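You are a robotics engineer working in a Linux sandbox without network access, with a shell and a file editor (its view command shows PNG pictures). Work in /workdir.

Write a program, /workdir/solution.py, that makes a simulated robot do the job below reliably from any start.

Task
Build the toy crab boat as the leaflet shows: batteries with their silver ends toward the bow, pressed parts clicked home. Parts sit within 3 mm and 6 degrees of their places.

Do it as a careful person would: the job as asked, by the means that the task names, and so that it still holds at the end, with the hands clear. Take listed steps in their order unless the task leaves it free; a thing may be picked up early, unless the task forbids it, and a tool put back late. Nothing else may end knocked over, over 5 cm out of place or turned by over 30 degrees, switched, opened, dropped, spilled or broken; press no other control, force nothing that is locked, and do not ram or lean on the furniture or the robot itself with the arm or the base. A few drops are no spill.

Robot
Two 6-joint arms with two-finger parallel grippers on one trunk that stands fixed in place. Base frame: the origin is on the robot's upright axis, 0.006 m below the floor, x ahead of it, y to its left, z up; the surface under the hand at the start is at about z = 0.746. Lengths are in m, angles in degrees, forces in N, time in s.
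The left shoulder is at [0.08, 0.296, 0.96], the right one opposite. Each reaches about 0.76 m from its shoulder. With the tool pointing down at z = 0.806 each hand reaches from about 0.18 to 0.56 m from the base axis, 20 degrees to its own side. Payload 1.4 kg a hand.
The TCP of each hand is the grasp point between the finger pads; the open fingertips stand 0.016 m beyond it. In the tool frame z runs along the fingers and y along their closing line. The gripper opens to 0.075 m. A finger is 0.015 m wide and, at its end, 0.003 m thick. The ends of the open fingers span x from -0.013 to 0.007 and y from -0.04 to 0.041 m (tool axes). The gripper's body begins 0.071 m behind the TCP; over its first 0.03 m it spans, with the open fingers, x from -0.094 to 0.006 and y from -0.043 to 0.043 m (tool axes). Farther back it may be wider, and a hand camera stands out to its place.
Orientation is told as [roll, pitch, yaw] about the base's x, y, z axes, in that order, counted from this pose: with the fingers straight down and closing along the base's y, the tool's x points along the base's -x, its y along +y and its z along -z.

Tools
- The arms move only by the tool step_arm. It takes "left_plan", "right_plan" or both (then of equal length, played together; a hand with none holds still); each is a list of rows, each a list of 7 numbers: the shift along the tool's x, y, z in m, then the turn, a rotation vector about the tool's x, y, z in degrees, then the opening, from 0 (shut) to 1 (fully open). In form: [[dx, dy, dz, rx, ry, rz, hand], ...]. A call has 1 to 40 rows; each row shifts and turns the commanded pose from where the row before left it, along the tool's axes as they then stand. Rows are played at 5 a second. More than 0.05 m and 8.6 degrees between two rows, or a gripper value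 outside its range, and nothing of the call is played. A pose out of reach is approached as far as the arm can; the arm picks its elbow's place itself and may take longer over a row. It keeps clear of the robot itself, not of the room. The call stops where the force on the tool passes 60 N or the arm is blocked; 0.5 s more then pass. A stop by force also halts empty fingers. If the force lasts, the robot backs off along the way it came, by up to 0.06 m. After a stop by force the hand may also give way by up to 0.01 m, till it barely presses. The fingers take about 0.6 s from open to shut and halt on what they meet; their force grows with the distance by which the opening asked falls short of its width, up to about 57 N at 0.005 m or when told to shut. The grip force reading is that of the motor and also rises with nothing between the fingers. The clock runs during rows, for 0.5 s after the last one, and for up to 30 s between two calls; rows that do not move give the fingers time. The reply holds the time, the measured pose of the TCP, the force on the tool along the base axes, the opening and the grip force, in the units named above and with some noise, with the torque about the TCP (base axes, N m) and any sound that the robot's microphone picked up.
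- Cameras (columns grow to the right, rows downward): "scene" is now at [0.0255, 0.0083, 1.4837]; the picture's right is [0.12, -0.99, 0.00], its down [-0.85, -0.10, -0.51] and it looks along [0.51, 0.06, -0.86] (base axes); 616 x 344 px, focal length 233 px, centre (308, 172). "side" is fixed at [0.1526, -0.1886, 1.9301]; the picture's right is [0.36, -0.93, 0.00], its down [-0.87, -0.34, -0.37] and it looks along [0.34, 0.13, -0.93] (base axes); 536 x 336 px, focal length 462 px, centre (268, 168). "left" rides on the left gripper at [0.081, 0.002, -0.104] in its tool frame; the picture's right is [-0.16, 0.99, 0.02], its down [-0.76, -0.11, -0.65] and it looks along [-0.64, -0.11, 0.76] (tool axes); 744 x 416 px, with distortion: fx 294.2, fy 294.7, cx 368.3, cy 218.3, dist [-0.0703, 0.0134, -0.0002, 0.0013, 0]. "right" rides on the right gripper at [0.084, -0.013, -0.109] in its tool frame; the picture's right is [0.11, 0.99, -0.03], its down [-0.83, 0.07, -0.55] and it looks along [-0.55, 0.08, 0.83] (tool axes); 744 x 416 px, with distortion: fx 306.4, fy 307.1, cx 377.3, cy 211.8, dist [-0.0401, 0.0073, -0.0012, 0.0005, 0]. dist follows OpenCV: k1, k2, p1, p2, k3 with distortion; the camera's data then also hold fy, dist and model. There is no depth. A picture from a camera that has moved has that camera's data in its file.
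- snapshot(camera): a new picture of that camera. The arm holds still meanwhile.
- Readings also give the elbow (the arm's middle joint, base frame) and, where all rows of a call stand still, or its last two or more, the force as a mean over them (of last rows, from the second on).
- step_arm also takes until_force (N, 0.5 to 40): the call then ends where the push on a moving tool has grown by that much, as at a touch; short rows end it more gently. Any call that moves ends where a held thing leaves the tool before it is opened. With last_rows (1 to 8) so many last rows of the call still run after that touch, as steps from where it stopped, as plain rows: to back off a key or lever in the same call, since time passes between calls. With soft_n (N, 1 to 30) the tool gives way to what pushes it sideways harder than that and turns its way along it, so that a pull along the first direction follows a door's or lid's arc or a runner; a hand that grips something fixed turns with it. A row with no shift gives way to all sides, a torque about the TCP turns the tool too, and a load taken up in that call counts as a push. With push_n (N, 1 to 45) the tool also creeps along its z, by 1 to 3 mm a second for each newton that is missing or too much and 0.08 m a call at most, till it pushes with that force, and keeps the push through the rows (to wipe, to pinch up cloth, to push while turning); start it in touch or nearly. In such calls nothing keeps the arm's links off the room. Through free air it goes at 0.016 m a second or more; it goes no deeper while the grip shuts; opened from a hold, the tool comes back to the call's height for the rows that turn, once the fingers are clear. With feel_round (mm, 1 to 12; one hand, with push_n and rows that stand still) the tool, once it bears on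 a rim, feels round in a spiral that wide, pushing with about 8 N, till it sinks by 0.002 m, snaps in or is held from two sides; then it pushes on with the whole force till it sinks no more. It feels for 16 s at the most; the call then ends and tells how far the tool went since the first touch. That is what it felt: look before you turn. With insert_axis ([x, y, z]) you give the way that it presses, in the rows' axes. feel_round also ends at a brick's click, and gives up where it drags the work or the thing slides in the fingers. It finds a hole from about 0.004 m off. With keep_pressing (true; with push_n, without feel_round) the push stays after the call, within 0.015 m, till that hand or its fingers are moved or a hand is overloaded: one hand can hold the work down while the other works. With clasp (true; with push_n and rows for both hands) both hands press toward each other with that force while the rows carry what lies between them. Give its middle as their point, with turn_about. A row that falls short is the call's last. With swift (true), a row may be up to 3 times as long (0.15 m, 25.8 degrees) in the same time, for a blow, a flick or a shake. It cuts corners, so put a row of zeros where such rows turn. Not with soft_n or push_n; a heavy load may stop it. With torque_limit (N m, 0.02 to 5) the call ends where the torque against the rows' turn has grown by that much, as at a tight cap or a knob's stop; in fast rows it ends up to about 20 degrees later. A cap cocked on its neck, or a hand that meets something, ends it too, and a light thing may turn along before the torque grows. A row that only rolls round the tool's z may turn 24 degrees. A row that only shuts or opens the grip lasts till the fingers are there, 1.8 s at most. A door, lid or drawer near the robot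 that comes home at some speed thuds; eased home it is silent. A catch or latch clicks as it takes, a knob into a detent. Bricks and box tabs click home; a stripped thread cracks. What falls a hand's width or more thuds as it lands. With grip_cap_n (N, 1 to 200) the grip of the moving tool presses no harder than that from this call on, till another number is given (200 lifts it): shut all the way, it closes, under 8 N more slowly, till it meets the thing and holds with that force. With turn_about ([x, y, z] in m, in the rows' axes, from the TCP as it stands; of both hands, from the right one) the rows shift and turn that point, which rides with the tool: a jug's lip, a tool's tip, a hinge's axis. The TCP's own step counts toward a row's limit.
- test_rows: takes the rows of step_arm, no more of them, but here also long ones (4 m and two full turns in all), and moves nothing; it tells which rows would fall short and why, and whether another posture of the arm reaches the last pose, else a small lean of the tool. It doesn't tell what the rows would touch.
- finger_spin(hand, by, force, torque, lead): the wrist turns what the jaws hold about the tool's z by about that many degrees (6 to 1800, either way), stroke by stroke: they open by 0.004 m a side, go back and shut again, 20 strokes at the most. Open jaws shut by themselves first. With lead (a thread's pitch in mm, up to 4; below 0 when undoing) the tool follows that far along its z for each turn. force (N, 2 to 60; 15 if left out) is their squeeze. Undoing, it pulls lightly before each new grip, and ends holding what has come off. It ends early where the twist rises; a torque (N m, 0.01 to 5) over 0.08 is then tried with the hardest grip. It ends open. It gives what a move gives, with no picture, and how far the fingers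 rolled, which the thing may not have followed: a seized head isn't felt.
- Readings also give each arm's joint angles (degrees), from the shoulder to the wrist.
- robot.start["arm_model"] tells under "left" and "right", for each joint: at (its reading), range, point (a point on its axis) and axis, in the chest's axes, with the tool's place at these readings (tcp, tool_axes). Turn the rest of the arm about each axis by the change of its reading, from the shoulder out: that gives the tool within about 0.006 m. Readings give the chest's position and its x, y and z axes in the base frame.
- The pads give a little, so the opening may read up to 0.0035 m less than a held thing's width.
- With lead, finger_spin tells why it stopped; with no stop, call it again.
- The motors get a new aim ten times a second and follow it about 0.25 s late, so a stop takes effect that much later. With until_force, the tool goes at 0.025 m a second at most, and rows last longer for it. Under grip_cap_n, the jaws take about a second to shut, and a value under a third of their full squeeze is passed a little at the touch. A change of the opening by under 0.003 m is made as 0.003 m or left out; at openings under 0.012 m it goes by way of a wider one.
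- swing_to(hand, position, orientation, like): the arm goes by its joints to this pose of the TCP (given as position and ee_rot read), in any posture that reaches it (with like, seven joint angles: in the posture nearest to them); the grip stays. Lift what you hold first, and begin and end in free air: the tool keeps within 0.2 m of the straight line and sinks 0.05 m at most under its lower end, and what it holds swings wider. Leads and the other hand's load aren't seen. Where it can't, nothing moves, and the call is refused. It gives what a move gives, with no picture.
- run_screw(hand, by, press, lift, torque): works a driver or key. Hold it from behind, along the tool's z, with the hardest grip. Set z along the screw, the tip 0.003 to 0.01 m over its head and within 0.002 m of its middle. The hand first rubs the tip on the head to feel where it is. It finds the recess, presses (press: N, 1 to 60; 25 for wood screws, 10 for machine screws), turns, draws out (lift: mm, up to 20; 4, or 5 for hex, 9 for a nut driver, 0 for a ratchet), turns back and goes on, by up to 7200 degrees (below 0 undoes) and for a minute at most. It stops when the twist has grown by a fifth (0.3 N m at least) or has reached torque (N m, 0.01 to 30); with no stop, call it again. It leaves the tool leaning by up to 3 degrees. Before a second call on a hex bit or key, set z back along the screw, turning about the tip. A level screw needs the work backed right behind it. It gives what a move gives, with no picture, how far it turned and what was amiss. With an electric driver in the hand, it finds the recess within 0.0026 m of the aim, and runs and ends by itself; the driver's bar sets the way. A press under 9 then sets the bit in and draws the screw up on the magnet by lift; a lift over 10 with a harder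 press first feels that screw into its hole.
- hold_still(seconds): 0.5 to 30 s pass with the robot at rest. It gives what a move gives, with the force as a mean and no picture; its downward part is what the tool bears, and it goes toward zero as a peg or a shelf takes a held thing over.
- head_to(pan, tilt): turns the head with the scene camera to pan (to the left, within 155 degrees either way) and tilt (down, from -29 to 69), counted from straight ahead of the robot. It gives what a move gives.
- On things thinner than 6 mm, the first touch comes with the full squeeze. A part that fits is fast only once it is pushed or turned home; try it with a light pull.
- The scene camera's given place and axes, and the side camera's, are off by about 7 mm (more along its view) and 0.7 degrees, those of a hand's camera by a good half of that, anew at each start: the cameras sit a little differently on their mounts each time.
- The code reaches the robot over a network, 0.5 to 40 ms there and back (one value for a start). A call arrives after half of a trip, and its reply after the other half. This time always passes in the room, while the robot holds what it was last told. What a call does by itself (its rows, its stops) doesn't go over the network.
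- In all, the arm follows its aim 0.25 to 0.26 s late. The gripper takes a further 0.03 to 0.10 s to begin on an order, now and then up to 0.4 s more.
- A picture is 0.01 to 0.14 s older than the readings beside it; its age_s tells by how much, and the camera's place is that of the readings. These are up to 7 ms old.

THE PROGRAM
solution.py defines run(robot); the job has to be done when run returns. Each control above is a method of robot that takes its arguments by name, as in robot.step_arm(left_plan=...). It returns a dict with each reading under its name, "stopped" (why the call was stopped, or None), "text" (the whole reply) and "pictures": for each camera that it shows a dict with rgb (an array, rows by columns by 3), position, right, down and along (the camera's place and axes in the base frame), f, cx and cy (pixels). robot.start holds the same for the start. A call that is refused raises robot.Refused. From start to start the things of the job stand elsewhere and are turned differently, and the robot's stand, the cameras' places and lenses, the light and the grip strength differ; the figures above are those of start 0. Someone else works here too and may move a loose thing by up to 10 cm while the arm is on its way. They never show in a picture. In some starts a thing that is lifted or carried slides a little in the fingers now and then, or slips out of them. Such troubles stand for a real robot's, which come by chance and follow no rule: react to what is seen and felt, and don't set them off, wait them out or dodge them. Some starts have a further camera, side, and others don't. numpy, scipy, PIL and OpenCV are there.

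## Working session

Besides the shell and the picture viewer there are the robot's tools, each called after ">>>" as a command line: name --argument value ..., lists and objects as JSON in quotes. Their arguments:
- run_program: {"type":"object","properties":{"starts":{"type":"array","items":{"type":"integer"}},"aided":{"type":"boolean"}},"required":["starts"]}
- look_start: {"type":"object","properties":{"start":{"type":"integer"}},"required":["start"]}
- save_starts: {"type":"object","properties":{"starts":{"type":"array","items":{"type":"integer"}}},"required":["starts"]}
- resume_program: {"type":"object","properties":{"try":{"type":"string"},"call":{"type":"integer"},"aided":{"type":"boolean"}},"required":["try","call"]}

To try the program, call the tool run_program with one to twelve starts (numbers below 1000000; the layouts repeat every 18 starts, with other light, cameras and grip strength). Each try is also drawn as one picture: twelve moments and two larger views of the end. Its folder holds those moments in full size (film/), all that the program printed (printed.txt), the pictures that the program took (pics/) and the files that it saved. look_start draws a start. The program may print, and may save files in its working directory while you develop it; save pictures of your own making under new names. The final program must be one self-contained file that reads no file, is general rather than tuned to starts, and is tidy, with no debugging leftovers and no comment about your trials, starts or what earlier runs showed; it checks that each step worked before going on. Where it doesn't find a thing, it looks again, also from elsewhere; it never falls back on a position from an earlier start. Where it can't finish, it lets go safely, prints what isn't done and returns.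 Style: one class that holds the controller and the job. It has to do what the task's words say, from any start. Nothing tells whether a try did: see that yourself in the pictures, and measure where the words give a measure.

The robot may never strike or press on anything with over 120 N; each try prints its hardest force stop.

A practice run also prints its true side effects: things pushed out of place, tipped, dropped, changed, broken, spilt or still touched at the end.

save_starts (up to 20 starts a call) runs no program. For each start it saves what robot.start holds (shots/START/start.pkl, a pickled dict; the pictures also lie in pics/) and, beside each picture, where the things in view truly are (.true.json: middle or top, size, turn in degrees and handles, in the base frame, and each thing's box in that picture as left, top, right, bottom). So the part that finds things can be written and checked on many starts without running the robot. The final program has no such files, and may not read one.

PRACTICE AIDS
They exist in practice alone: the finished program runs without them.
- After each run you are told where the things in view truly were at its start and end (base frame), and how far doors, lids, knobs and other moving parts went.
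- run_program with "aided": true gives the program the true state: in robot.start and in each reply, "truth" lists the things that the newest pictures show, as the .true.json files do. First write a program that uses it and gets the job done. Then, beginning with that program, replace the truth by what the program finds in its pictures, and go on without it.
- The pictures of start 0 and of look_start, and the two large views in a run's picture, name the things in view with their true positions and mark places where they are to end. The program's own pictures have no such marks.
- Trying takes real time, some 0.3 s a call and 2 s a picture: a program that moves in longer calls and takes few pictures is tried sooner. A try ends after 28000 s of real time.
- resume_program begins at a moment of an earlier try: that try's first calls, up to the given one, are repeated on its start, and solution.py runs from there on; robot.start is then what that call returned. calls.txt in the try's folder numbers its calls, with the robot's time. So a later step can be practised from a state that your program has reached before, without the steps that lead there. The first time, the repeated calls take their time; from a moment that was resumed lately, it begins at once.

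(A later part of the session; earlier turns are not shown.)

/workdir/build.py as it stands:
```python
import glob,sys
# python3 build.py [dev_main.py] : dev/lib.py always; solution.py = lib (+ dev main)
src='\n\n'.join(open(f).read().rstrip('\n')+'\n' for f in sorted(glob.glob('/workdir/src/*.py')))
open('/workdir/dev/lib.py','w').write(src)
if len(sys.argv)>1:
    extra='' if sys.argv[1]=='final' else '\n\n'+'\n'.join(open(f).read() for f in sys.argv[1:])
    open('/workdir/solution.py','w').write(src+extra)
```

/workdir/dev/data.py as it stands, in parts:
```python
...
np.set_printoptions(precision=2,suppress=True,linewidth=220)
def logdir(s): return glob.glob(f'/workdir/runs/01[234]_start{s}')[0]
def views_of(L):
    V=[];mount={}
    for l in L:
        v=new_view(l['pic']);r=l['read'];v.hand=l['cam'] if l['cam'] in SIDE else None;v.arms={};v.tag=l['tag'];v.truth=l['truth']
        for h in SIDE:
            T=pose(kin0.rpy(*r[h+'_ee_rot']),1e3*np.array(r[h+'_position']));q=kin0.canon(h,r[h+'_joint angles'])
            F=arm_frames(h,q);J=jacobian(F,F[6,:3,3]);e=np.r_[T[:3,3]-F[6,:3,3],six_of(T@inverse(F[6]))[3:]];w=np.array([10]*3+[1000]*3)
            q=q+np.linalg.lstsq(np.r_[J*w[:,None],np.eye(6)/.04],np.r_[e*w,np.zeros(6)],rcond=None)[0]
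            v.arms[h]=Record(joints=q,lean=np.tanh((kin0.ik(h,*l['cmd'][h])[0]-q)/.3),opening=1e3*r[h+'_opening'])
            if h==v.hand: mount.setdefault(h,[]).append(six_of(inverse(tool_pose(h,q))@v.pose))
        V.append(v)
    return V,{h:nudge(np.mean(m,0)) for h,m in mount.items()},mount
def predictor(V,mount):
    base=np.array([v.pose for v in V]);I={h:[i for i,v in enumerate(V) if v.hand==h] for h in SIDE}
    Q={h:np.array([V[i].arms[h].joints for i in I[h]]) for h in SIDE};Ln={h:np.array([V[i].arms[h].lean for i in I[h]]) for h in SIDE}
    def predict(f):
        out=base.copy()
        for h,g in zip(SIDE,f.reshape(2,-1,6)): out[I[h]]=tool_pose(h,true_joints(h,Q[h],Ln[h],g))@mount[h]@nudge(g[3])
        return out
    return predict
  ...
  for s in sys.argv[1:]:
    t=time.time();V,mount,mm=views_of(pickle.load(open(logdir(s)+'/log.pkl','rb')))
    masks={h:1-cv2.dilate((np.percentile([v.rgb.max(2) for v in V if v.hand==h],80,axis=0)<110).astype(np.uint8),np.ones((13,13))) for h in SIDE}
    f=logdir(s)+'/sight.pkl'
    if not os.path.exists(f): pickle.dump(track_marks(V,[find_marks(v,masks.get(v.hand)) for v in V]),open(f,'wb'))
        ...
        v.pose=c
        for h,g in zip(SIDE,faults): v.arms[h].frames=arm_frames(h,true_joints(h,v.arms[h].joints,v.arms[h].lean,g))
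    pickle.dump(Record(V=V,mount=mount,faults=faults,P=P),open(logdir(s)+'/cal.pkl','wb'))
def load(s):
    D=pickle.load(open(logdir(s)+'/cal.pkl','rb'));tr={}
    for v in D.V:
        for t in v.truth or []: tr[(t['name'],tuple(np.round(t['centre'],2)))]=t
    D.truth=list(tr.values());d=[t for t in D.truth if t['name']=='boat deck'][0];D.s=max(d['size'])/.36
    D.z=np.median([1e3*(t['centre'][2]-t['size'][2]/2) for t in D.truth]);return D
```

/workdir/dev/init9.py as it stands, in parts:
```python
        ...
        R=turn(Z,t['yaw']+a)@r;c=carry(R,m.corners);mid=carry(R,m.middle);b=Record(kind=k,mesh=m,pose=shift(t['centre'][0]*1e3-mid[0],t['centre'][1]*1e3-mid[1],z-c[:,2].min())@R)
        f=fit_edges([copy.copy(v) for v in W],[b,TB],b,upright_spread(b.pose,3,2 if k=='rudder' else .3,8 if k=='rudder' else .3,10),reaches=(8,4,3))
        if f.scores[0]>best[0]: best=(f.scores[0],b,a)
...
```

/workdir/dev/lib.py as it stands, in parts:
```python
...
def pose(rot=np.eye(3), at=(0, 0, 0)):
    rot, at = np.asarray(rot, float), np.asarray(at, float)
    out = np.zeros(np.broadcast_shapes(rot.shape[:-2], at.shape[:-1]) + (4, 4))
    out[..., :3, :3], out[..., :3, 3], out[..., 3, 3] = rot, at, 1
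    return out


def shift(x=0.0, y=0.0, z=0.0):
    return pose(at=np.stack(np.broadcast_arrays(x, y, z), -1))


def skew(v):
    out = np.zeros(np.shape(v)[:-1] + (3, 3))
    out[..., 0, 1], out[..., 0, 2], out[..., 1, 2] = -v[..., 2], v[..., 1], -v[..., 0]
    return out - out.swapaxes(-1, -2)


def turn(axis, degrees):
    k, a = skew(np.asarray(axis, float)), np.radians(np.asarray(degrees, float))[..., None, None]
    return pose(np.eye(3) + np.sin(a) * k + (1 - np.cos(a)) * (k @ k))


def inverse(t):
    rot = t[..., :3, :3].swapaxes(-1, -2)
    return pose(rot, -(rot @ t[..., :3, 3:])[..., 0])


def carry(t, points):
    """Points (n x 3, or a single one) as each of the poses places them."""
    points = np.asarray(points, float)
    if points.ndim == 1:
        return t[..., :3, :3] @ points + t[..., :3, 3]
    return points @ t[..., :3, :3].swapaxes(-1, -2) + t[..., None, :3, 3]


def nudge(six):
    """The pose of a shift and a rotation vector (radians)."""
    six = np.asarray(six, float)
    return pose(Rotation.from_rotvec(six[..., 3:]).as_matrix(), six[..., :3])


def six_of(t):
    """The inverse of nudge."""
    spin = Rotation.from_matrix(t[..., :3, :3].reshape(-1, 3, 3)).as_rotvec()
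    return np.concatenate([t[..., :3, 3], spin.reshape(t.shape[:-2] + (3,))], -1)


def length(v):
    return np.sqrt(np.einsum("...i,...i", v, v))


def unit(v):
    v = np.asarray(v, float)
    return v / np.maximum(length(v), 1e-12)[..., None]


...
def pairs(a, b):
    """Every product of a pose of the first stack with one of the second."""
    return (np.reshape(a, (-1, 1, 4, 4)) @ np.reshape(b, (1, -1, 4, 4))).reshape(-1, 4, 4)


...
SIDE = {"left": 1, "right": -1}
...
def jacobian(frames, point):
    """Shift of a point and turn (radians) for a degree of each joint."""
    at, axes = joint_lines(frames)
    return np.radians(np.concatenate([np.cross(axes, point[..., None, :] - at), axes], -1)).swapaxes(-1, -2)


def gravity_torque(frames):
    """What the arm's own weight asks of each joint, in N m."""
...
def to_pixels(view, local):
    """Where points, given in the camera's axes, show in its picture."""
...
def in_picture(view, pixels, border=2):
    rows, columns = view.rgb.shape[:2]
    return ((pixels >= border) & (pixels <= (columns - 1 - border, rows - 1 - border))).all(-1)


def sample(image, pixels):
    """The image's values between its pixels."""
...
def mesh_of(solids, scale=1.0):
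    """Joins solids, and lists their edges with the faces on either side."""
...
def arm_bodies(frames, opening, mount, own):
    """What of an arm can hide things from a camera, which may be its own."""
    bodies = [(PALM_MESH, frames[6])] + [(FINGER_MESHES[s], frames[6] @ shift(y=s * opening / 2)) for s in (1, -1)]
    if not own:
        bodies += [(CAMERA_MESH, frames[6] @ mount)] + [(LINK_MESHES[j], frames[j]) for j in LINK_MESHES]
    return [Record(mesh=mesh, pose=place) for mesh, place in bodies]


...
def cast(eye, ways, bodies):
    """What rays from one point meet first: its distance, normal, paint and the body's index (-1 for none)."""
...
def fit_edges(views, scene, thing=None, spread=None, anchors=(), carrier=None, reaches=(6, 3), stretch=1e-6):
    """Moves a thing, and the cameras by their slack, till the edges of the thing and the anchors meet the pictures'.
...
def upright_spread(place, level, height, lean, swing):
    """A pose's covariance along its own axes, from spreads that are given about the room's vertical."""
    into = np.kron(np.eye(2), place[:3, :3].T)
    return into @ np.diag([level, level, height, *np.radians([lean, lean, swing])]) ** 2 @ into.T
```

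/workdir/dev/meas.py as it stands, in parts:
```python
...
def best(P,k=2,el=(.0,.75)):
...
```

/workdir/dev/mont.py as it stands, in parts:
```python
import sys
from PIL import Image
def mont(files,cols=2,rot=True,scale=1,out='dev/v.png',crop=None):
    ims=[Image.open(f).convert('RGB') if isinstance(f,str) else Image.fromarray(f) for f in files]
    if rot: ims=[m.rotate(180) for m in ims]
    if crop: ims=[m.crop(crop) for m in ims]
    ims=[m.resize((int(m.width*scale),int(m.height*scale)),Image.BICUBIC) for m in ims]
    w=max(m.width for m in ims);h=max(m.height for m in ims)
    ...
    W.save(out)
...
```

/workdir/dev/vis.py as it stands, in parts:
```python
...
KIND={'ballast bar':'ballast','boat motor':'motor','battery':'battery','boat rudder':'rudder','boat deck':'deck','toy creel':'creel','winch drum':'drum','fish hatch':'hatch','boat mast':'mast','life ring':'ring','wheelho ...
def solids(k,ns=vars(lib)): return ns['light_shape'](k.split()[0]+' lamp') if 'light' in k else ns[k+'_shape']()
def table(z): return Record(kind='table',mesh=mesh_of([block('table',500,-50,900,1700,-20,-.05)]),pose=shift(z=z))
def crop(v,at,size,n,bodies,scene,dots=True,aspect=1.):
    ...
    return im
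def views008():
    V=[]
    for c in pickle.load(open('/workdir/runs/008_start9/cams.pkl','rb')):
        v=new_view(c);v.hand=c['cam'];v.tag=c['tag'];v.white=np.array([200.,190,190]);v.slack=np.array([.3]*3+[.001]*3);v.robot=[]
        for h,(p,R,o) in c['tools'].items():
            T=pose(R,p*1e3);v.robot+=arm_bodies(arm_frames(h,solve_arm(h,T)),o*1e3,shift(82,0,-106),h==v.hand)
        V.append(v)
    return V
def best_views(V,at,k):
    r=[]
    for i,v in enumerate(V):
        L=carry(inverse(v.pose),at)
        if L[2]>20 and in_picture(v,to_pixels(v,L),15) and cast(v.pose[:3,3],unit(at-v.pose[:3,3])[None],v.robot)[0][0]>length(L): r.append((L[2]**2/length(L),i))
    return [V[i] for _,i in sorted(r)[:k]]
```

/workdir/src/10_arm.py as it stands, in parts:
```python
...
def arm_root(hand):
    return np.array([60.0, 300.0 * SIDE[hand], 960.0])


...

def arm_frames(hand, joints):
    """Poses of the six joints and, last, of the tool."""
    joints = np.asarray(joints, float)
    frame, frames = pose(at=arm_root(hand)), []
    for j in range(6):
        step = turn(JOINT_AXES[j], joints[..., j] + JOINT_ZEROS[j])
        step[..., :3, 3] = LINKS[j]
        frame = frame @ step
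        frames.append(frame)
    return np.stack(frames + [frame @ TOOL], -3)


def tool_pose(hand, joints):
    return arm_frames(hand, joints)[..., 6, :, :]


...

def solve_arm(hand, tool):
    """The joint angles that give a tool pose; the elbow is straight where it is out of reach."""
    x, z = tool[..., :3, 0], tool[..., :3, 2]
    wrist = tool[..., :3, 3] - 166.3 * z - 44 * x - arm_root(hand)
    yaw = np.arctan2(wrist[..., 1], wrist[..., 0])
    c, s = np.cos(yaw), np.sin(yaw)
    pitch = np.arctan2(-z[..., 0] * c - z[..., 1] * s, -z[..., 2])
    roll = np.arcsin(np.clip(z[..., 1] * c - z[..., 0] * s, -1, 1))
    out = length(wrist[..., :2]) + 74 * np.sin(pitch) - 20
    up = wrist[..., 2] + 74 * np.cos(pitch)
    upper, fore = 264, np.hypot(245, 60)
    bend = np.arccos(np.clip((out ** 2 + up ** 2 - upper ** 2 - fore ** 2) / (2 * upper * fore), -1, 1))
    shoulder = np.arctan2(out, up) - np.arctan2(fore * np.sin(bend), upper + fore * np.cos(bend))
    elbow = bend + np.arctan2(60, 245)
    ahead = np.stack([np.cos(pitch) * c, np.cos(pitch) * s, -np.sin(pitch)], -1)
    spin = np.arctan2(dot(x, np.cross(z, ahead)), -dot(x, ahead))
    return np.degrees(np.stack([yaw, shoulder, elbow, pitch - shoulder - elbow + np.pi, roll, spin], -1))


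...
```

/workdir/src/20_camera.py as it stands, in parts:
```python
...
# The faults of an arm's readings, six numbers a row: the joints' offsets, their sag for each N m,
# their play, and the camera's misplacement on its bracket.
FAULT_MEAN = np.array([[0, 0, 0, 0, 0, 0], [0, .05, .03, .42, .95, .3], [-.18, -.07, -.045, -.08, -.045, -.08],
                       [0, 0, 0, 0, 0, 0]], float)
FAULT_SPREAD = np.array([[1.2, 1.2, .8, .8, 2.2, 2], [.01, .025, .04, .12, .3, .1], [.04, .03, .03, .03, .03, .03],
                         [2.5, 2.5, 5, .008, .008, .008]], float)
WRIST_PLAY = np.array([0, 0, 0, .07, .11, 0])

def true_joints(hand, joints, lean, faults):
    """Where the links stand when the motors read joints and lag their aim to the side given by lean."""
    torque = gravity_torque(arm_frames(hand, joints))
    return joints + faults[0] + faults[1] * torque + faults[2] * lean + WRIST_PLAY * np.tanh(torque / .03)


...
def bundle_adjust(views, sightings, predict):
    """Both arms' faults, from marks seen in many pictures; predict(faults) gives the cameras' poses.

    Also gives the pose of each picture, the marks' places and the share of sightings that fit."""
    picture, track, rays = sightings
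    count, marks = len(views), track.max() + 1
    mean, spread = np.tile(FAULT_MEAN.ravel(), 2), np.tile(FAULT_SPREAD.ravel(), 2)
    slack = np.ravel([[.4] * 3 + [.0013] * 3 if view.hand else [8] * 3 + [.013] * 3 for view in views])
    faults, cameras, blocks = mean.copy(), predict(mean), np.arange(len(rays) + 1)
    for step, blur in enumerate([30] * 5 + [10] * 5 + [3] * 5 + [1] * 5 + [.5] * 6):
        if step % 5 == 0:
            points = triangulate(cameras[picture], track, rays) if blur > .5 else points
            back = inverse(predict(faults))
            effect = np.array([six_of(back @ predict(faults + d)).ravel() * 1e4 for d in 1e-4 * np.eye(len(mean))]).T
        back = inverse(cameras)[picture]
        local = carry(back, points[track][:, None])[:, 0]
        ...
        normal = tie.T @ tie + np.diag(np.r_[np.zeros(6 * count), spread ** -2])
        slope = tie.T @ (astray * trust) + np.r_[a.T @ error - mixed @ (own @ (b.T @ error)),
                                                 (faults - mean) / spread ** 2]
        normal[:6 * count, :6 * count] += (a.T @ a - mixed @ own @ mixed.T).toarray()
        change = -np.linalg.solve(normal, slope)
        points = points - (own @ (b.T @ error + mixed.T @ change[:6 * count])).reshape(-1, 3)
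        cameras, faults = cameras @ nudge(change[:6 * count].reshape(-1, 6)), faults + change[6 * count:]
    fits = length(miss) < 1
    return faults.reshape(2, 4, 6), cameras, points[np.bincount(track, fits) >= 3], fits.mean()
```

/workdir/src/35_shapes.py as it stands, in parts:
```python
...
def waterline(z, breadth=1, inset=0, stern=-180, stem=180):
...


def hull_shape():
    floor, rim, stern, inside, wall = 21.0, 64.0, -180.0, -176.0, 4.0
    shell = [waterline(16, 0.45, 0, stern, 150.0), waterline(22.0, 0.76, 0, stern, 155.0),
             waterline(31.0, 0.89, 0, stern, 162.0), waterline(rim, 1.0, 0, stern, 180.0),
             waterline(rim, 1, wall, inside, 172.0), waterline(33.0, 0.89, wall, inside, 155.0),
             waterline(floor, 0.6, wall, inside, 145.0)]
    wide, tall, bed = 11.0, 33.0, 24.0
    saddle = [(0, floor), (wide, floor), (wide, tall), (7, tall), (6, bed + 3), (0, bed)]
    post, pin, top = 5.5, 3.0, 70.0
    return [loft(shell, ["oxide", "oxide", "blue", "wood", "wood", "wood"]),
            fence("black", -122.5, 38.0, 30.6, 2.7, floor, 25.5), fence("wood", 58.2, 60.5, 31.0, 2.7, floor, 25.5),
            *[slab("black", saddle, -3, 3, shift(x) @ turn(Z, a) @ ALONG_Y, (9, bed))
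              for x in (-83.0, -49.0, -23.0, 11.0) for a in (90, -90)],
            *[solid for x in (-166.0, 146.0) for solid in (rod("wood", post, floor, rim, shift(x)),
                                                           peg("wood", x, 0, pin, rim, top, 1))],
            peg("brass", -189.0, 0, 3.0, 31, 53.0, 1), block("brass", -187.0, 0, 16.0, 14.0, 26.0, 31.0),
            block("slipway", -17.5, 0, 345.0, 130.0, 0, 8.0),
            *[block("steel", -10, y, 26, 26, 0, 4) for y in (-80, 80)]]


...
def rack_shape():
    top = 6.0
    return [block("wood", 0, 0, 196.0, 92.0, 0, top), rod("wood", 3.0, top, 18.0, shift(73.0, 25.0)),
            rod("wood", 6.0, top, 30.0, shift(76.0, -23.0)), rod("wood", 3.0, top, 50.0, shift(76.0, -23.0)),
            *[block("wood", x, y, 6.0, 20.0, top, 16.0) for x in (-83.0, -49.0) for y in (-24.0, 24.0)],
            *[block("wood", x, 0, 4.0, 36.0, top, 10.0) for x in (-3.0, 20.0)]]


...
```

View /workdir/dev/v.png

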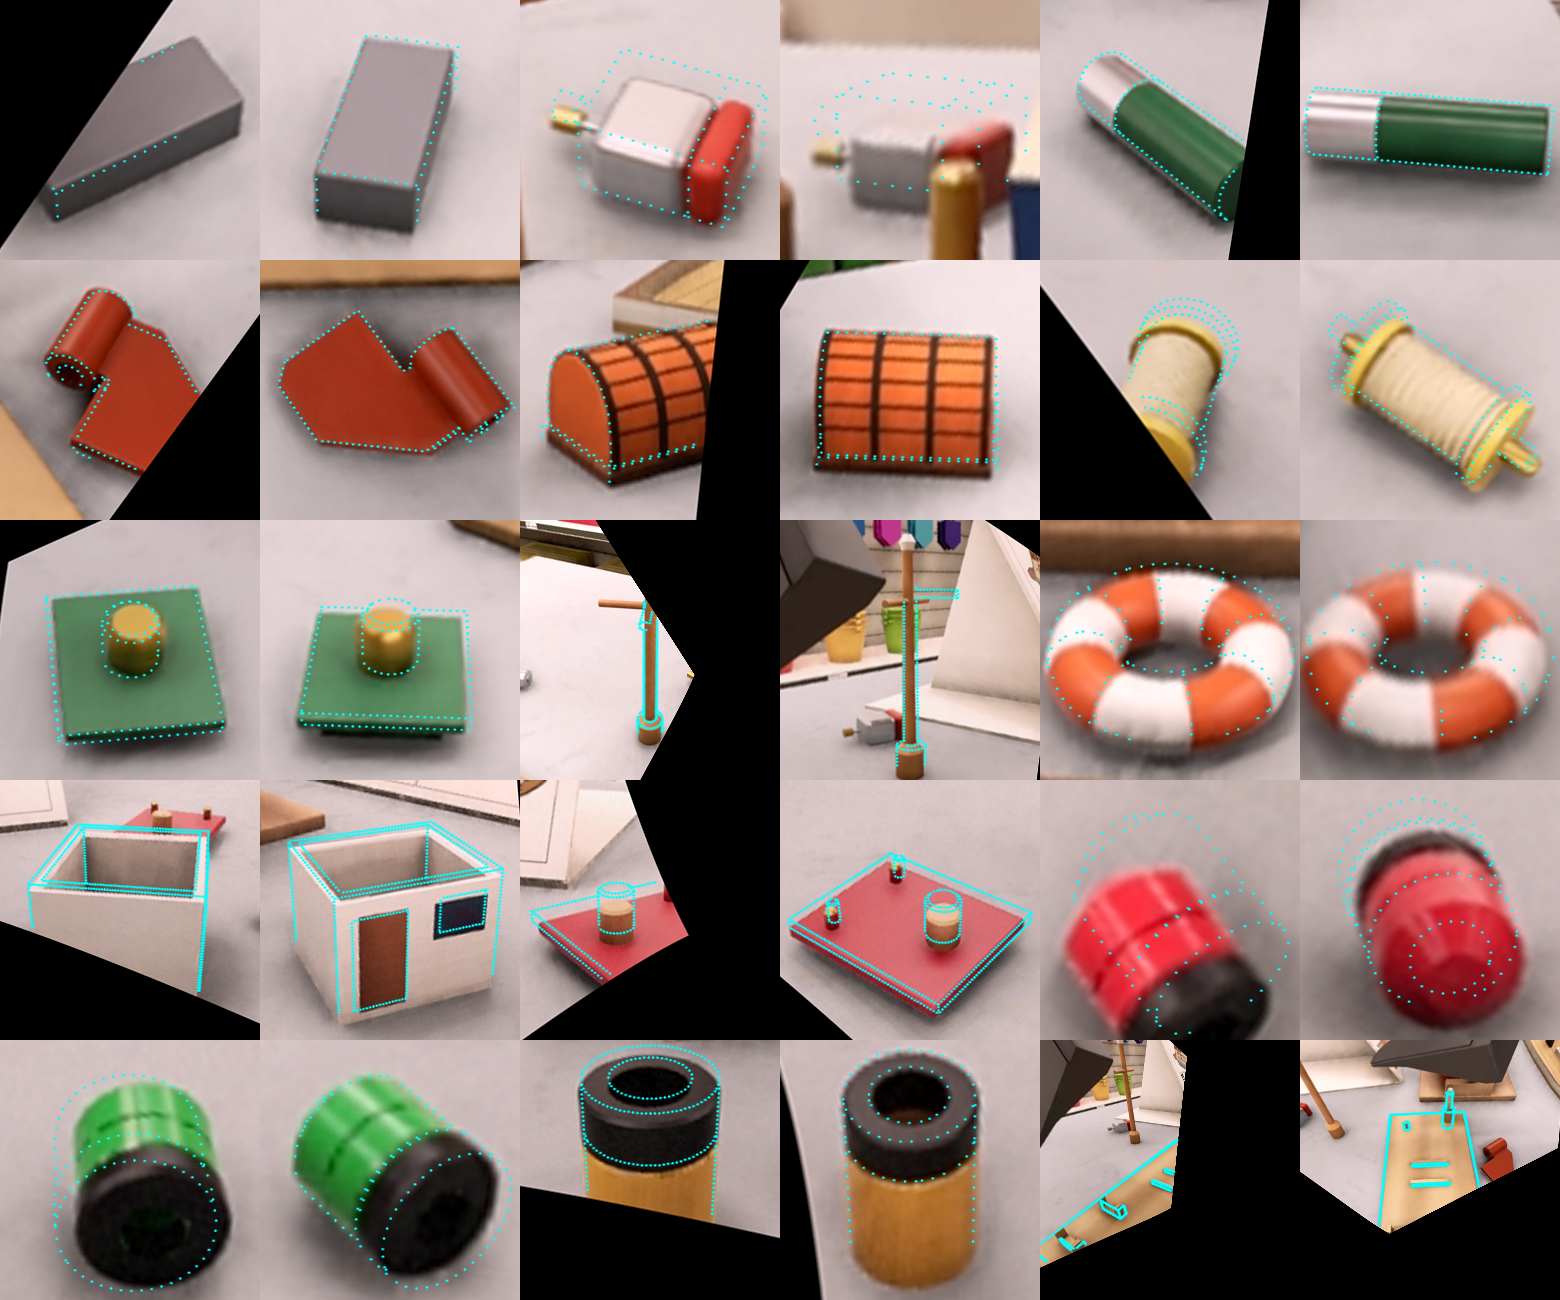

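```bash
cd /workdir/dev && python3 - <<'EOF'
s=open('vis.py').read()
s=s.replace("-20,-.05)","-20,-6)").replace("def best_views(V,at,k):","def best_views(V,at,k,rad=20):").replace("in_picture(v,to_pixels(v,L),15)","in_picture(v,to_pixels(v,L),300*rad/L[2])").replace("L[2]**2/length(L)","length(L)")
s+='''
def prep(D):
    V=D.V[1:];g=np.stack(np.meshgrid(np.arange(330,700,15),np.arange(-550,450,15),[D.z]),-1).reshape(-1,3)
    for v in V:
        v.slack=np.array([.2]*3+[.0006]*3);v.robot=[b for h,a in v.arms.items() for b in arm_bodies(a.frames,a.opening,D.mount[h],h==v.hand)]
    for h in SIDE:
        c=[]
        for v in V:
            if v.hand==h:
                L=carry(inverse(v.pose),g);uv=to_pixels(v,L);c.append(sample(v.rgb,uv)[(L[:,2]>0)&in_picture(v,uv)&(cast(v.pose[:3,3],unit(g-v.pose[:3,3]),v.robot)[3]<0)])
        c=np.vstack(c).astype(float);w=np.median(c[c.min(1)>.75*c.max(1)],0)
        for v in V:
            if v.hand==h: v.white=w
    return V
def views9():
    D=load(9);W=prep(D);V=views008()[2:95]
    for v in V: v.white=[w for w in W if w.hand==v.hand][0].white
    return V
'''
open('vis.py','w').write(s)
EOF
cat > initall.py <<'EOF'
from vis import *
def init(D,V):
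  things=[];s=D.s;z=D.z;TB=table(z);E=[];out=''
  for t in D.truth:
    k=KIND[t['name']];c0=np.array(t['centre'])*1e3;tl=t.get('tilt',0)
    m=mesh_of(solids(k),s);rests=[turn(X,90),turn(X,-90)] if k=='rudder' and tl>45 else [turn(X,90)] if 'light' in k else [turn(Y,90)] if k=='mast' and tl>45 else [np.eye(4)];best=(-1,)
    W=best_views(V,c0,6)
    for r in rests:
      for a in range(0,360,30) if 'light' in k or (tl>45 and k!='battery') else range(0,90,15) if k=='ring' else (0,):
        R=turn(Z,t['yaw']+a)@r;c=carry(R,m.corners);mid=(c.min(0)+c.max(0))/2 if k!='deck' else carry(R,m.middle);b=Record(kind=k,mesh=m,pose=shift(*(c0-mid-[0,0,1]))@R)
        f=fit_edges([copy.copy(v) for v in W],[b,TB],b,upright_spread(b.pose,3,3,8 if k in('rudder','battery','mast') else .5,10),reaches=(6,4,3))
        if f.scores[0]>best[0]: best=(f.scores[0],b,a)
    b=best[1];things.append(b);out+=' %s %.2f'%(k[:4],best[0])
    if k in('ballast','creel','hatch','roof','stack','ring','wheelhouse'): E.append(carry(b.pose,m.middle)-c0)
  return things,'%s %s'%(np.median(E,0),np.std(E,0)),out
for n in sys.argv[1:]:
    if n=='c':
        D=load(9);D.truth=[t for t in D.truth if not(t['name']=='battery' and t['centre'][0]>.6)];V=views9();T,e,o=init(D,V);P=pickle.load(open('poses9.pkl','rb'))[2]
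        for k,p in P:
            if k in('hull','rack'):
                b=Record(kind=k,mesh=mesh_of(solids(k),D.s),pose=p);fit_edges([copy.copy(v) for v in best_views(V,p[:3,3],20)],[b],b,upright_spread(p,3,3,.1,3));T.append(b)
        print([(b.kind,round(b.pose[2,3],1)) for b in T]);f='poses9.pkl'
    else: D=load(int(n));T,e,o=init(D,prep(D));f=logdir(n)+'/poses.pkl'
    print(n,e,o if n in('c','0') else '',flush=True);pickle.dump((D.s,D.z,[(b.kind,b.pose) for b in T]),open(f,'wb'))
EOF
(python3 initall.py c 0 1 2 3 4 5 6 7 8 & python3 initall.py 9 10 11 12 13 14 15 16 17; wait) | sed 's/np.float64//g'
```

```text
9 [ 1.77 -0.73 -4.63] [0.34 0.32 1.48] 
[('ballast', (743.8)), ('creel', (746.1)), ('creel', (746.7)), ('hatch', (744.3)), ('drum', (752.4)), ('wheelhouse', (743.3)), ('stack', (744.6)), ('mast', (741.9)), ('ring', (744.1)), ('rudder', (750.9)), ('battery', (753.3)), ('motor', (740.4)), ('deck', (745.8)), ('roof', (742.8)), ('red light', (751.2)), ('hull', (748.9)), ('rack', (743.8))]
c [ 1.55 -0.46 -3.58] [0.5  0.28 1.23]  ball 0.78 cree 0.62 cree 0.69 hatc 0.74 drum 0.65 whee 0.56 stac 0.72 mast 0.70 ring 0.82 rudd 0.66 batt 0.72 moto 0.39 deck 0.50 roof 0.53 red  0.46
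10 [-0.26  1.22  1.41] [2.06 2.97 2.53] 
0 [-1.55  0.19 -3.6 ] [2.78 2.11 4.33]  ball 0.51 cree 0.39 cree 0.46 hatc 0.32 drum 0.28 whee 0.28 stac 0.17 mast 0.31 ring 0.30 rudd 0.28 batt 0.47 batt 0.34 moto 0.34 deck 0.29 roof 0.12 red  0.35
11 [ 0.28 -0.71 -3.42] [2.49 2.88 2.46] 
1 [ 2.14  0.73 -4.3 ] [3.62 3.3  3.62] 
12 [-0.35 -4.68 -1.65] [3.56 2.95 4.4 ] Traceback (most recent call last):
  File "/workdir/dev/initall.py", line 23, in <module>
    else: D=load(int(n));T,e,o=init(D,prep(D));f=logdir(n)+'/poses.pkl'
                               ~~~~^^^^^^^^^^^
  File "/workdir/dev/initall.py", line 5, in init
    k=KIND[t['name']];c0=np.array(t['centre'])*1e3;tl=t.get('tilt',0)
      ~~~~^^^^^^^^^^^
KeyError: 'boat hull'
Traceback (most recent call last):
  File "/workdir/dev/initall.py", line 23, in <module>
    else: D=load(int(n));T,e,o=init(D,prep(D));f=logdir(n)+'/poses.pkl'
                               ~~~~^^^^^^^^^^^
  File "/workdir/dev/initall.py", line 5, in init
    k=KIND[t['name']];c0=np.array(t['centre'])*1e3;tl=t.get('tilt',0)
      ~~~~^^^^^^^^^^^
KeyError: 'boat hull'
```

```bash
cd /workdir/dev && python3 - <<'EOF'
s=open('initall.py').read()
s=s.replace("""  for t in D.truth:
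    k=KIND[t['name']];c0=np.array(t['centre'])*1e3;""","""  off=np.zeros(3);tr=[t for t in D.truth if t['name'] in KIND];So=[]
  for t in tr:
    k=KIND[t['name']]
    if k in('ballast','creel','hatch','roof','stack','deck','battery'):
      T=shift(*np.array(t['centre'])*1e3/s)@turn(Z,t['yaw'])@shift(*-mesh_of(solids(k)).middle);So+=[(carry(T,a),b,c) for a,b,c in solids(k)]
  G=Record(mesh=mesh_of(So,s),pose=np.eye(4));f=fit_edges([copy.copy(v) for v in V[:64]],[G],G,upright_spread(G.pose,10,10,1,1),reaches=(16,10,6,3),stretch=1e-6)
  print('G',carry(G.pose,G.mesh.middle)-G.mesh.middle,np.degrees(six_of(G.pose)[3:]),end=' ')
  for t in tr:
    k=KIND[t['name']];c0=carry(G.pose,np.array(t['centre'])*1e3);""").replace("c0-mid-[0,0,1]","c0-mid").replace("print([(b.kind,round(b.pose[2,3],1)) for b in T]);","").replace("o if n in('c','0') else ''","''")
open('initall.py','w').write(s)
EOF
(python3 initall.py c 0 1 2 3 4 5 6 7 8 & python3 initall.py 9 10 11 12 13 14 15 16 17; wait); python3 - <<'EOF'
from data import *
for s in range(18):
    D=load(s);r=pickle.load(open(logdir(s)+'/start.pkl','rb'))
    if s<6: print(r['chest position'],end=' ')
    for t in D.truth:
        if t['name']=='boat hull' and s<13: print(s,D.s,D.z,{k:v for k,v in t.items() if k!='box'})
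    n={t['name'] for t in D.truth}
    if len(n)>16: print(n)
EOF
```

```text
G [ 1.84 -0.61 -5.98] [-0.    0.91 -0.  ] 9 [-0.   -0.12 -0.03] [0.34 0.33 0.52] 
G [-2.84 15.62 -6.09] [0.08 1.14 1.81] 10 [0.2  0.55 0.37] [0.6  0.81 1.44] 
G [ 1.64  0.08 -3.77] [0.04 0.72 0.02] c [-0.09 -0.61 -0.33] [0.62 0.31 0.61] 
G [-12.75  -7.98  -4.2 ] [-0.11  0.98 -0.76] 11 [0.16 0.21 0.13] [0.45 0.32 0.35] 
G [-11.53  -0.72  -5.79] [ 0.11  0.75 -0.1 ] 0 [ 0.54  0.62 -0.79] [0.57 1.64 0.79] 
G [ -5.84 -15.93  -5.07] [-0.07  0.88 -2.16] 12 [ 0.39 -0.19 -1.42] [0.6  1.28 0.93] 
G [ -0.92  10.08 -10.02] [-0.12  1.33  1.43] 1 [ 0.44 -0.42 -0.55] [0.81 1.15 1.59] 
G [  1.85 -12.42  -7.65] [-0.22  0.58 -1.78] 13 [ 0.53 -0.55 -1.43] [0.74 1.75 0.67] 
G [-9.36 -0.5   0.13] [-0.1   0.77  0.39] 2 [-0.04  0.52  0.87] [0.67 1.74 0.58] 
G [-5.98  2.01 -7.09] [-0.    1.46  0.59] 14 [0.26 0.03 0.05] [0.43 0.43 1.52] 
G [ 1.72 -1.38 -9.48] [-0.16  1.04 -0.08] 3 [ 0.43 -0.19 -1.79] [0.52 1.21 1.3 ] 
G [ -1.79 -12.28  -8.58] [-0.05  1.15 -1.66] 15 [ 0.8  -0.01 -1.12] [1.1  2.86 1.05] 
G [-10.76  -0.23  -3.86] [-0.07  0.82  0.03] 4 [0.28 0.23 0.53] [0.37 0.58 1.17] 
G [-7.85 11.79 -6.53] [-0.13  1.15  1.91] 16 [ 0.18 -0.04 -0.08] [0.41 0.48 0.85] 
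G [ -4.64 -16.79  -5.01] [-0.16  0.88 -1.72] 5 [-0.05  0.02  0.49] [0.76 0.67 0.81] 
G [-15.05   3.42  -1.15] [0.12 0.83 0.78] 6 [-0.07  0.38  1.26] [0.53 1.18 0.52] 
G [ -6.88 -10.33  -7.61] [ 0.04  1.32 -1.29] 17 [-0.19  0.23  0.43] [0.69 0.91 0.59] 
G [-1.53  1.83 -6.67] [-0.15  0.81  0.28] 7 [ 0.34 -0.32 -1.91] [0.43 1.85 1.06] 
G [-0.73  6.55 -7.71] [0.13 0.8  0.38] 8 [-0.01 -0.03  0.  ] [0.3  0.48 0.64] 
[0.0, 0.0002, 0.96] [0.0001, 0.0001, 0.9599] [-0.0, 0.0, 0.9599] 2 1.0416666666666667 745.5 {'name': 'boat hull', 'centre': [0.564, 0.075, 0.796], 'size': [0.392, 0.121, 0.059], 'yaw': -76.0, 'tilt': 0, 'foot_top_z': [0.766, 0.826]}
{'red side light', 'winch drum', 'smoke stack', 'boat mast', 'battery', 'boat rudder', 'wheelhouse', 'boat motor', 'boat deck', 'life ring', 'ballast bar', 'toy creel', 'boat hull', 'fish hatch', 'cabin roof', 'sand ramp', 'green side light'}
[0.0, -0.0001, 0.9599] 3 1.0805555555555557 747.25 {'name': 'boat hull', 'centre': [0.561, -0.057, 0.8], 'size': [0.406, 0.125, 0.062], 'yaw': -86.0, 'tilt': 0, 'foot_top_z': [0.769, 0.831]}
[0.0, 0.0001, 0.9599] [-0.0001, -0.0, 0.9601] 5 1.0722222222222222 734.0 {'name': 'boat hull', 'centre': [0.551, -0.123, 0.786], 'size': [0.404, 0.125, 0.061], 'yaw': -88.0, 'tilt': 0, 'foot_top_z': [0.755, 0.817]}
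6 0.9583333333333333 731.5 {'name': 'boat hull', 'centre': [0.541, 0.011, 0.778], 'size': [0.361, 0.111, 0.055], 'yaw': -88.0, 'tilt': 0, 'foot_top_z': [0.751, 0.806]}
{'red side light', 'winch drum', 'smoke stack', 'boat mast', 'battery', 'boat rudder', 'wheelhouse', 'boat motor', 'boat deck', 'life ring', 'ballast bar', 'toy creel', 'boat hull', 'fish hatch', 'cabin roof', 'parts board', 'green side light'}
8 0.925 745.5 {'name': 'boat hull', 'centre': [0.526, -0.17, 0.79], 'size': [0.348, 0.107, 0.053], 'yaw': -87.0, 'tilt': 0, 'foot_top_z': [0.764, 0.817]}
```

```bash
cd /workdir/dev && cat > /tmp/a.py <<'EOF'
import sys;sys.path.insert(0,'/workdir/dev')
from vis import *
E=[];w=np.array([1,1,1,250,250,250])
for s in range(18):
    D=load(s);n=np.bincount(pickle.load(open(logdir(s)+'/sight.pkl','rb'))[0]);P=predictor(D.V,D.mount)(D.faults)
    I=[i for i,v in enumerate(D.V) if v.hand and n[i]>100];A=[D.V[i].arms[D.V[i].hand] for i in I];L=np.array([D.V[i].hand=='left' for i in I])[:,None,None]
    C=np.array([D.V[i].pose for i in I]);F=np.array([a.frames for a in A]);q=np.array([a.joints for a in A]);ln=np.array([a.lean for a in A])
    loc=lambda J:np.concatenate([C[:,:3,:3].swapaxes(1,2)@J[:,:3],C[:,:3,:3].swapaxes(1,2)@J[:,3:]],1)*w[:,None]
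    r=six_of(inverse(P[I])@C)*w;J=loc(jacobian(F,C[:,:3,3]));G=np.zeros((len(I),6,7));G[:,:6,:6]=np.eye(6);G[:,:3,3:6]=-skew(C[:,:3,3]-[0,0,960]);G[:,:,3:6]/=57.3;G[:,:3,6]=(C[:,:3,3]-[0,0,960])/100;G=loc(G)
    tau=gravity_torque(F);M=tau[:,1,None]*F[:,1,:2,1]
    f=dict(one=J,tau=J*tau[:,None],ln=J*ln[:,None]*.05,he=np.tile(np.diag(w),(len(I),1,1)),G=G[...,:6],Gt=G[...,:3],Gr=G[...,3:6],mx=G[...,:6]*M[:,0,None,None],my=G[...,:6]*M[:,1,None,None],lin=J*q[:,None]/57.3,
      links=loc(np.stack([np.c_[F[:,j,:3,a],np.zeros((len(I),3))] for j,a in((1,2),(2,0),(3,2))],2)))
    E.append((r,f,G,L))
def fit(own,shared,pr=.003):
    A=[];b=[];dof=0;xs=[]
    for r,f,G,L in E:
        M=np.concatenate([G]+[f[k]*l for k in own for l in (L,~L)],2).reshape(r.size,-1);K=np.linalg.solve(M.T@M+pr*np.eye(M.shape[1]),M.T);xs.append((K@r.ravel())[-2*f[own[-1]].shape[2]:])
        Pm=np.eye(r.size)-M@K;dof+=np.trace(Pm)
        b.append(Pm@r.ravel());A.append(Pm@np.concatenate([f[k] for k in shared],2).reshape(r.size,-1))
    A=np.vstack(A);b=np.concatenate(b);x=np.linalg.solve(A.T@A+.1*np.eye(A.shape[1]),A.T@b);e=b-A@x
    print(own[4:],shared,'%.3f'%np.sqrt((e**2).sum()/dof),x.round(3).tolist(),np.std(xs,0) if own[4:] else '')
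B=['one','tau','ln','he']
for k in [['Gt'],['mx'],['my'],['mx','my'],['links']]: fit(B,k)
for k in ['G','Gt','lin','links']: fit(B+[k],['Gt'])
for s in range(18):
    D=load(s);tr=[t for t in D.truth if t['name'] in KIND];P=pickle.load(open(logdir(s)+'/poses.pkl','rb'))[2];a=[];b=[]
    for t,(k,p) in zip(tr,P):
        if k not in('motor','rudder','mast','deck'): a.append(np.array(t['centre'])*1e3);b.append(carry(p,mesh_of(solids(k),D.s).middle))
    a=a-np.mean(a,0);b=b-np.mean(b,0);a=Rotation.align_vectors(b,a)[0].apply(a);sc=(a*b).sum()/(a*a).sum();print('%.4f'%sc,np.median(abs(a*sc-b),0).round(1),end='; ')
    for t in D.truth:
        if t['name']=='parts board': print(D.s,t)
EOF
python3 /tmp/a.py
```

```text
[] ['Gt'] 0.283 [0.001, -0.0, 0.0] 
[] ['mx'] 0.283 [0.004, 0.002, 0.003, 0.001, 0.002, -0.0] 
[] ['my'] 0.283 [-0.008, -0.009, -0.007, 0.001, -0.002, 0.002] 
[] ['mx', 'my'] 0.282 [0.005, 0.006, 0.003, 0.001, 0.002, -0.0, -0.008, -0.005, -0.002, 0.0, -0.002, 0.001] 
[] ['links'] 0.283 [-0.074, -0.062, -0.077] 
['G'] ['Gt'] 0.243 [-0.0, -0.001, 0.005] [0.13 0.69 0.88 0.04 0.1  0.03 0.13 0.7  0.84 0.03 0.09 0.02]
['Gt'] ['Gt'] 0.258 [-0.009, -0.008, 0.035] [0.13 0.75 0.98 0.12 0.74 0.89]
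['lin'] ['Gt'] 0.272 [0.003, 0.001, -0.001] [0.07 0.28 0.17 0.19 0.37 0.03 0.04 0.18 0.17 0.14 0.36 0.01]
['links'] ['Gt'] 0.262 [0.023, 0.002, 0.001] [0.9  0.65 0.62 0.78 0.64 0.34]
1.0042 [0.5 0.3 0.3]; 1.0028 [0.3 0.2 0.9]; 0.9950 [0.4 0.5 0.2]; 1.0035 [0.3 0.2 0.7]; 0.9988 [0.3 0.2 0.3]; 0.9983 [0.3 0.3 0.3]; 0.9970 [0.2 0.4 0.4]; 0.9583333333333333 {'name': 'parts board', 'centre': [0.584, 0.359, 0.756], 'size': [0.192, 0.086, 0.048], 'yaw': -103.0, 'tilt': 0, 'foot_top_z': [0.732, 0.78]}
1.0047 [0.4 0.2 0.3]; 1.0013 [0.2 0.3 0.4]; 1.0015 [0.4 0.1 0.4]; 0.9976 [0.4 0.2 0.5]; 1.0004 [0.2 0.2 0.4]; 1.0034 [0.2 0.3 0.3]; 1.0052 [0.4 0.4 0.4]; 1.0004 [0.4 0.3 0.7]; 1.0068 [0.3 0.4 1.1]; 1.0006 [0.3 0.3 0.2]; 0.9973 [0.3 0.4 0.3]; 
```

```bash
cd /workdir && cat > dev/sub.py <<'EOF'
def sub(f,*pairs):
    f='/workdir/'+f;s=open(f).read()
    for a,b in zip(pairs[::2],pairs[1::2]):
        if isinstance(a,tuple):
            i=s.index(a[0]);j=s.index(a[1],i+1) if a[1] else len(s);s=s[:i]+b+s[j:]
        else:
            assert a in s,(f,a);s=s.replace(a,b)
    open(f,'w').write(s)
EOF
cd dev; python3 - <<'EOF'
from sub import sub
sub('src/10_arm.py','''    return np.array([60.0, 300.0 * SIDE[hand], 960.0])''','''    return shift(60, 300 * SIDE[hand], 960)''',
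'def arm_frames(hand, joints)','def arm_frames(root, joints)','pose(at=arm_root(hand)), []','root, []','''def tool_pose(hand, joints):
    return arm_frames(hand, joints)''','''def tool_pose(root, joints):
    return arm_frames(root, joints)''','def solve_arm(hand, tool)','def solve_arm(root, tool)','''    x, z = tool[..., :3, 0]''','''    tool = inverse(root) @ tool
    x, z = tool[..., :3, 0]''',' - 44 * x - arm_root(hand)',' - 44 * x')
sub('src/20_camera.py',"# their play, and the camera's misplacement on its bracket.","# their play, the camera's misplacement on its bracket, and the arm's on the trunk.",
"[0, 0, 0, 0, 0, 0]], float)","[0, 0, 0, 0, 0, 0], [0, 0, 0, 0, 0, 0]])",".008, .008, .008]], float)",".008, .008, .008], [1.5, 1.5, 1.5, .002, .002, .002]])",
"def true_joints(hand, joints, lean, faults)","def true_joints(joints, lean, faults)","arm_frames(hand, joints))","arm_frames(np.eye(4), joints))","faults.reshape(2, 4, 6)","faults.reshape(2, -1, 6)","[.4] * 3 + [.0013] * 3","[.3] * 3 + [.0011] * 3")
sub('dev/data.py',"F=arm_frames(h,q)","F=arm_frames(arm_root(h),q)","tool_pose(h,q)","tool_pose(arm_root(h),q)","tool_pose(h,true_joints(h,","tool_pose(arm_root(h)@nudge(g[4]),true_joints(","arm_frames(h,true_joints(h,","arm_frames(arm_root(h)@nudge(g[4]),true_joints(",
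"def logdir(s): return ","def logdir(s): return '/workdir/runs/008_start9' if s=='c' else ","views_of(pickle.load(open(logdir(s)+'/log.pkl','rb')))","views_of(pickle.load(open(logdir(s)+'/log.pkl','rb')) if s!='c' else pickle.load(open(logdir(9)+'/log.pkl','rb'))+pickle.load(open(logdir(s)+'/log.pkl','rb'))[2:95])","for v in D.V:\n        for t in","for v in D.V[:33]:\n        for t in")
sub('dev/vis.py',("def views008","def best_views"),"",("def views9",None),"")
sub('dev/initall.py',("for n in sys.argv",None),'''for n in sys.argv[1:]:
    D=load(n)
    if n=='c': D.truth=[t for t in D.truth if not(t['name']=='battery' and t['centre'][0]>.6)]
    V=prep(D);T,e,o,G=init(D,V);P=carry(inverse(G),D.P)-[0,0,D.z];P=P[(abs(P[:,0]-520)<230)&(abs(P[:,1]+50)<520)]
    print(n,e,np.histogram(P[:,2],np.arange(-7,14,2))[0],flush=True);pickle.dump((D.s,G@shift(z=D.z),[(b.kind,b.pose) for b in T]),open(logdir(n)+'/poses.pkl','wb'))
''',"np.std(E,0)),out","np.std(E,0)),out,G.pose","print('G',","0 and print('G',","if k!='deck' else carry(R,m.middle)","if k not in('deck','hull') else carry(R,m.middle if k=='deck' else np.array([-8,0,48.5])*s)","W=best_views(V,c0,6)","W=best_views(V,c0,14 if m.radius>90 else 6)","reaches=(6,4,3)","reaches=(8,4,3)")
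sub('dev/vis.py',"KIND={","KIND={'boat hull':'hull','parts board':'rack',")
sub('src/35_shapes.py',"21.0, 64.0, -180.0","26.0, 69.0, -180.0","waterline(16, 0.45","waterline(20, 0.45","waterline(22.0, 0.76","waterline(27.0, 0.76","waterline(31.0,","waterline(36.0,","waterline(33.0,","waterline(38.0,","11.0, 33.0, 24.0","11.0, 38.0, 29.0","3.0, 70.0","3.0, 77","floor, 25.5","floor, 30.5","3.0, 31, 53.0","3.0, 36, 58.0","26.0, 31.0),","31.0, 36.0),","-187.0, 0, 16.0","-188, 0, 16","196.0, 92.0","200, 90","top, 50.0","top, 50")
EOF
python3 ../build.py; (python3 data.py c >/dev/null & python3 data.py 0 1 2 3 4 5 6 7 8  9 10 11 12 13 14 15 16 17|tail -2; wait);(python3 initall.py c 0 1 2 3 4 5 6 7 8 & python3 initall.py 9 10 11 12 13 14 15 16 17; wait)
```

```text
16 8856 min 97 fit 0.95 res mm 0.27 0.74 deg 0.079 0.244 t 0 1
17 8799 min 61 fit 0.96 res mm 0.18 0.44 deg 0.065 0.127 t 0 1
9 [-0.06 -0.13  0.03] [0.33 0.21 0.54] [ 0  0  0  1  1 11 14 14 18  9]
10 [-0.2  -0.17 -0.81] [0.66 0.59 0.48] [ 0  0  1  1  6  8  8  4  5 10]
c [-0.2  -0.11  0.34] [0.32 0.17 0.44] [ 0  1  1  3 19 35 54 67 58 46]
11 [ 0.12 -0.08 -0.07] [0.44 0.4  0.31] [ 0  0  0  0  4  6  4  7 11 10]
0 [ 0.32  0.25 -0.46] [0.46 0.84 0.71] [ 0  1  0  0  7 12 10 14 15 13]
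1 [ 0.31  0.09 -0.19] [0.6  0.47 1.73] [ 0  1  0  7  5 14 10 14 15 11]
12 [ 0.2  -0.12 -0.62] [0.5  0.59 0.83] [ 1  0  5  2  7 11  8  7 12  9]
13 [ 0.18 -0.24 -0.56] [0.29 0.58 1.05] [ 0  1  1  1  9  9 10  2  7  9]
2 [ 0.28  0.03 -0.02] [0.14 0.38 0.41] [ 0  0  0  0  0  2 11  8 21  9]
14 [ 0.4  -0.01 -0.04] [0.43 0.44 1.43] [ 0  0  3  1  6 10 17 18 12 14]
3 [ 0.3  -0.12 -1.29] [0.33 0.6  1.25] [ 1  1  0  0  5 15 24 10 11 21]
15 [ 0.07  0.06 -0.65] [0.54 0.46 1.06] [ 0  0  0  3  7 16  8 14 14 14]
4 [0.39 0.28 0.04] [0.4  0.38 1.4 ] [ 0  0  0  2  2 13 22  9 11 11]
16 [ 0.26  0.05 -0.42] [0.41 0.67 1.35] [ 0  0  1  1  9  6 12  9 17 15]
5 [ 0.13 -0.03 -0.34] [0.56 0.39 1.02] [ 0  1  0  2  3 15  8 14  5  9]
6 [0.14 0.05 0.06] [0.32 0.56 0.43] [ 0  1  0  1  2 12 12 20 12 10]
17 [0.05 0.01 0.15] [0.58 0.39 0.78] [ 0  0  0  1  7  5 17 11  9 12]
7 [ 0.11 -0.1  -0.82] [0.42 0.42 0.97] [ 0  0  0  3  5  5 12 10  9  8]
8 [-0.06 -0.15  0.09] [0.25 0.42 0.6 ] [ 0  0  1  1 11  8 11 12 18 14]
```

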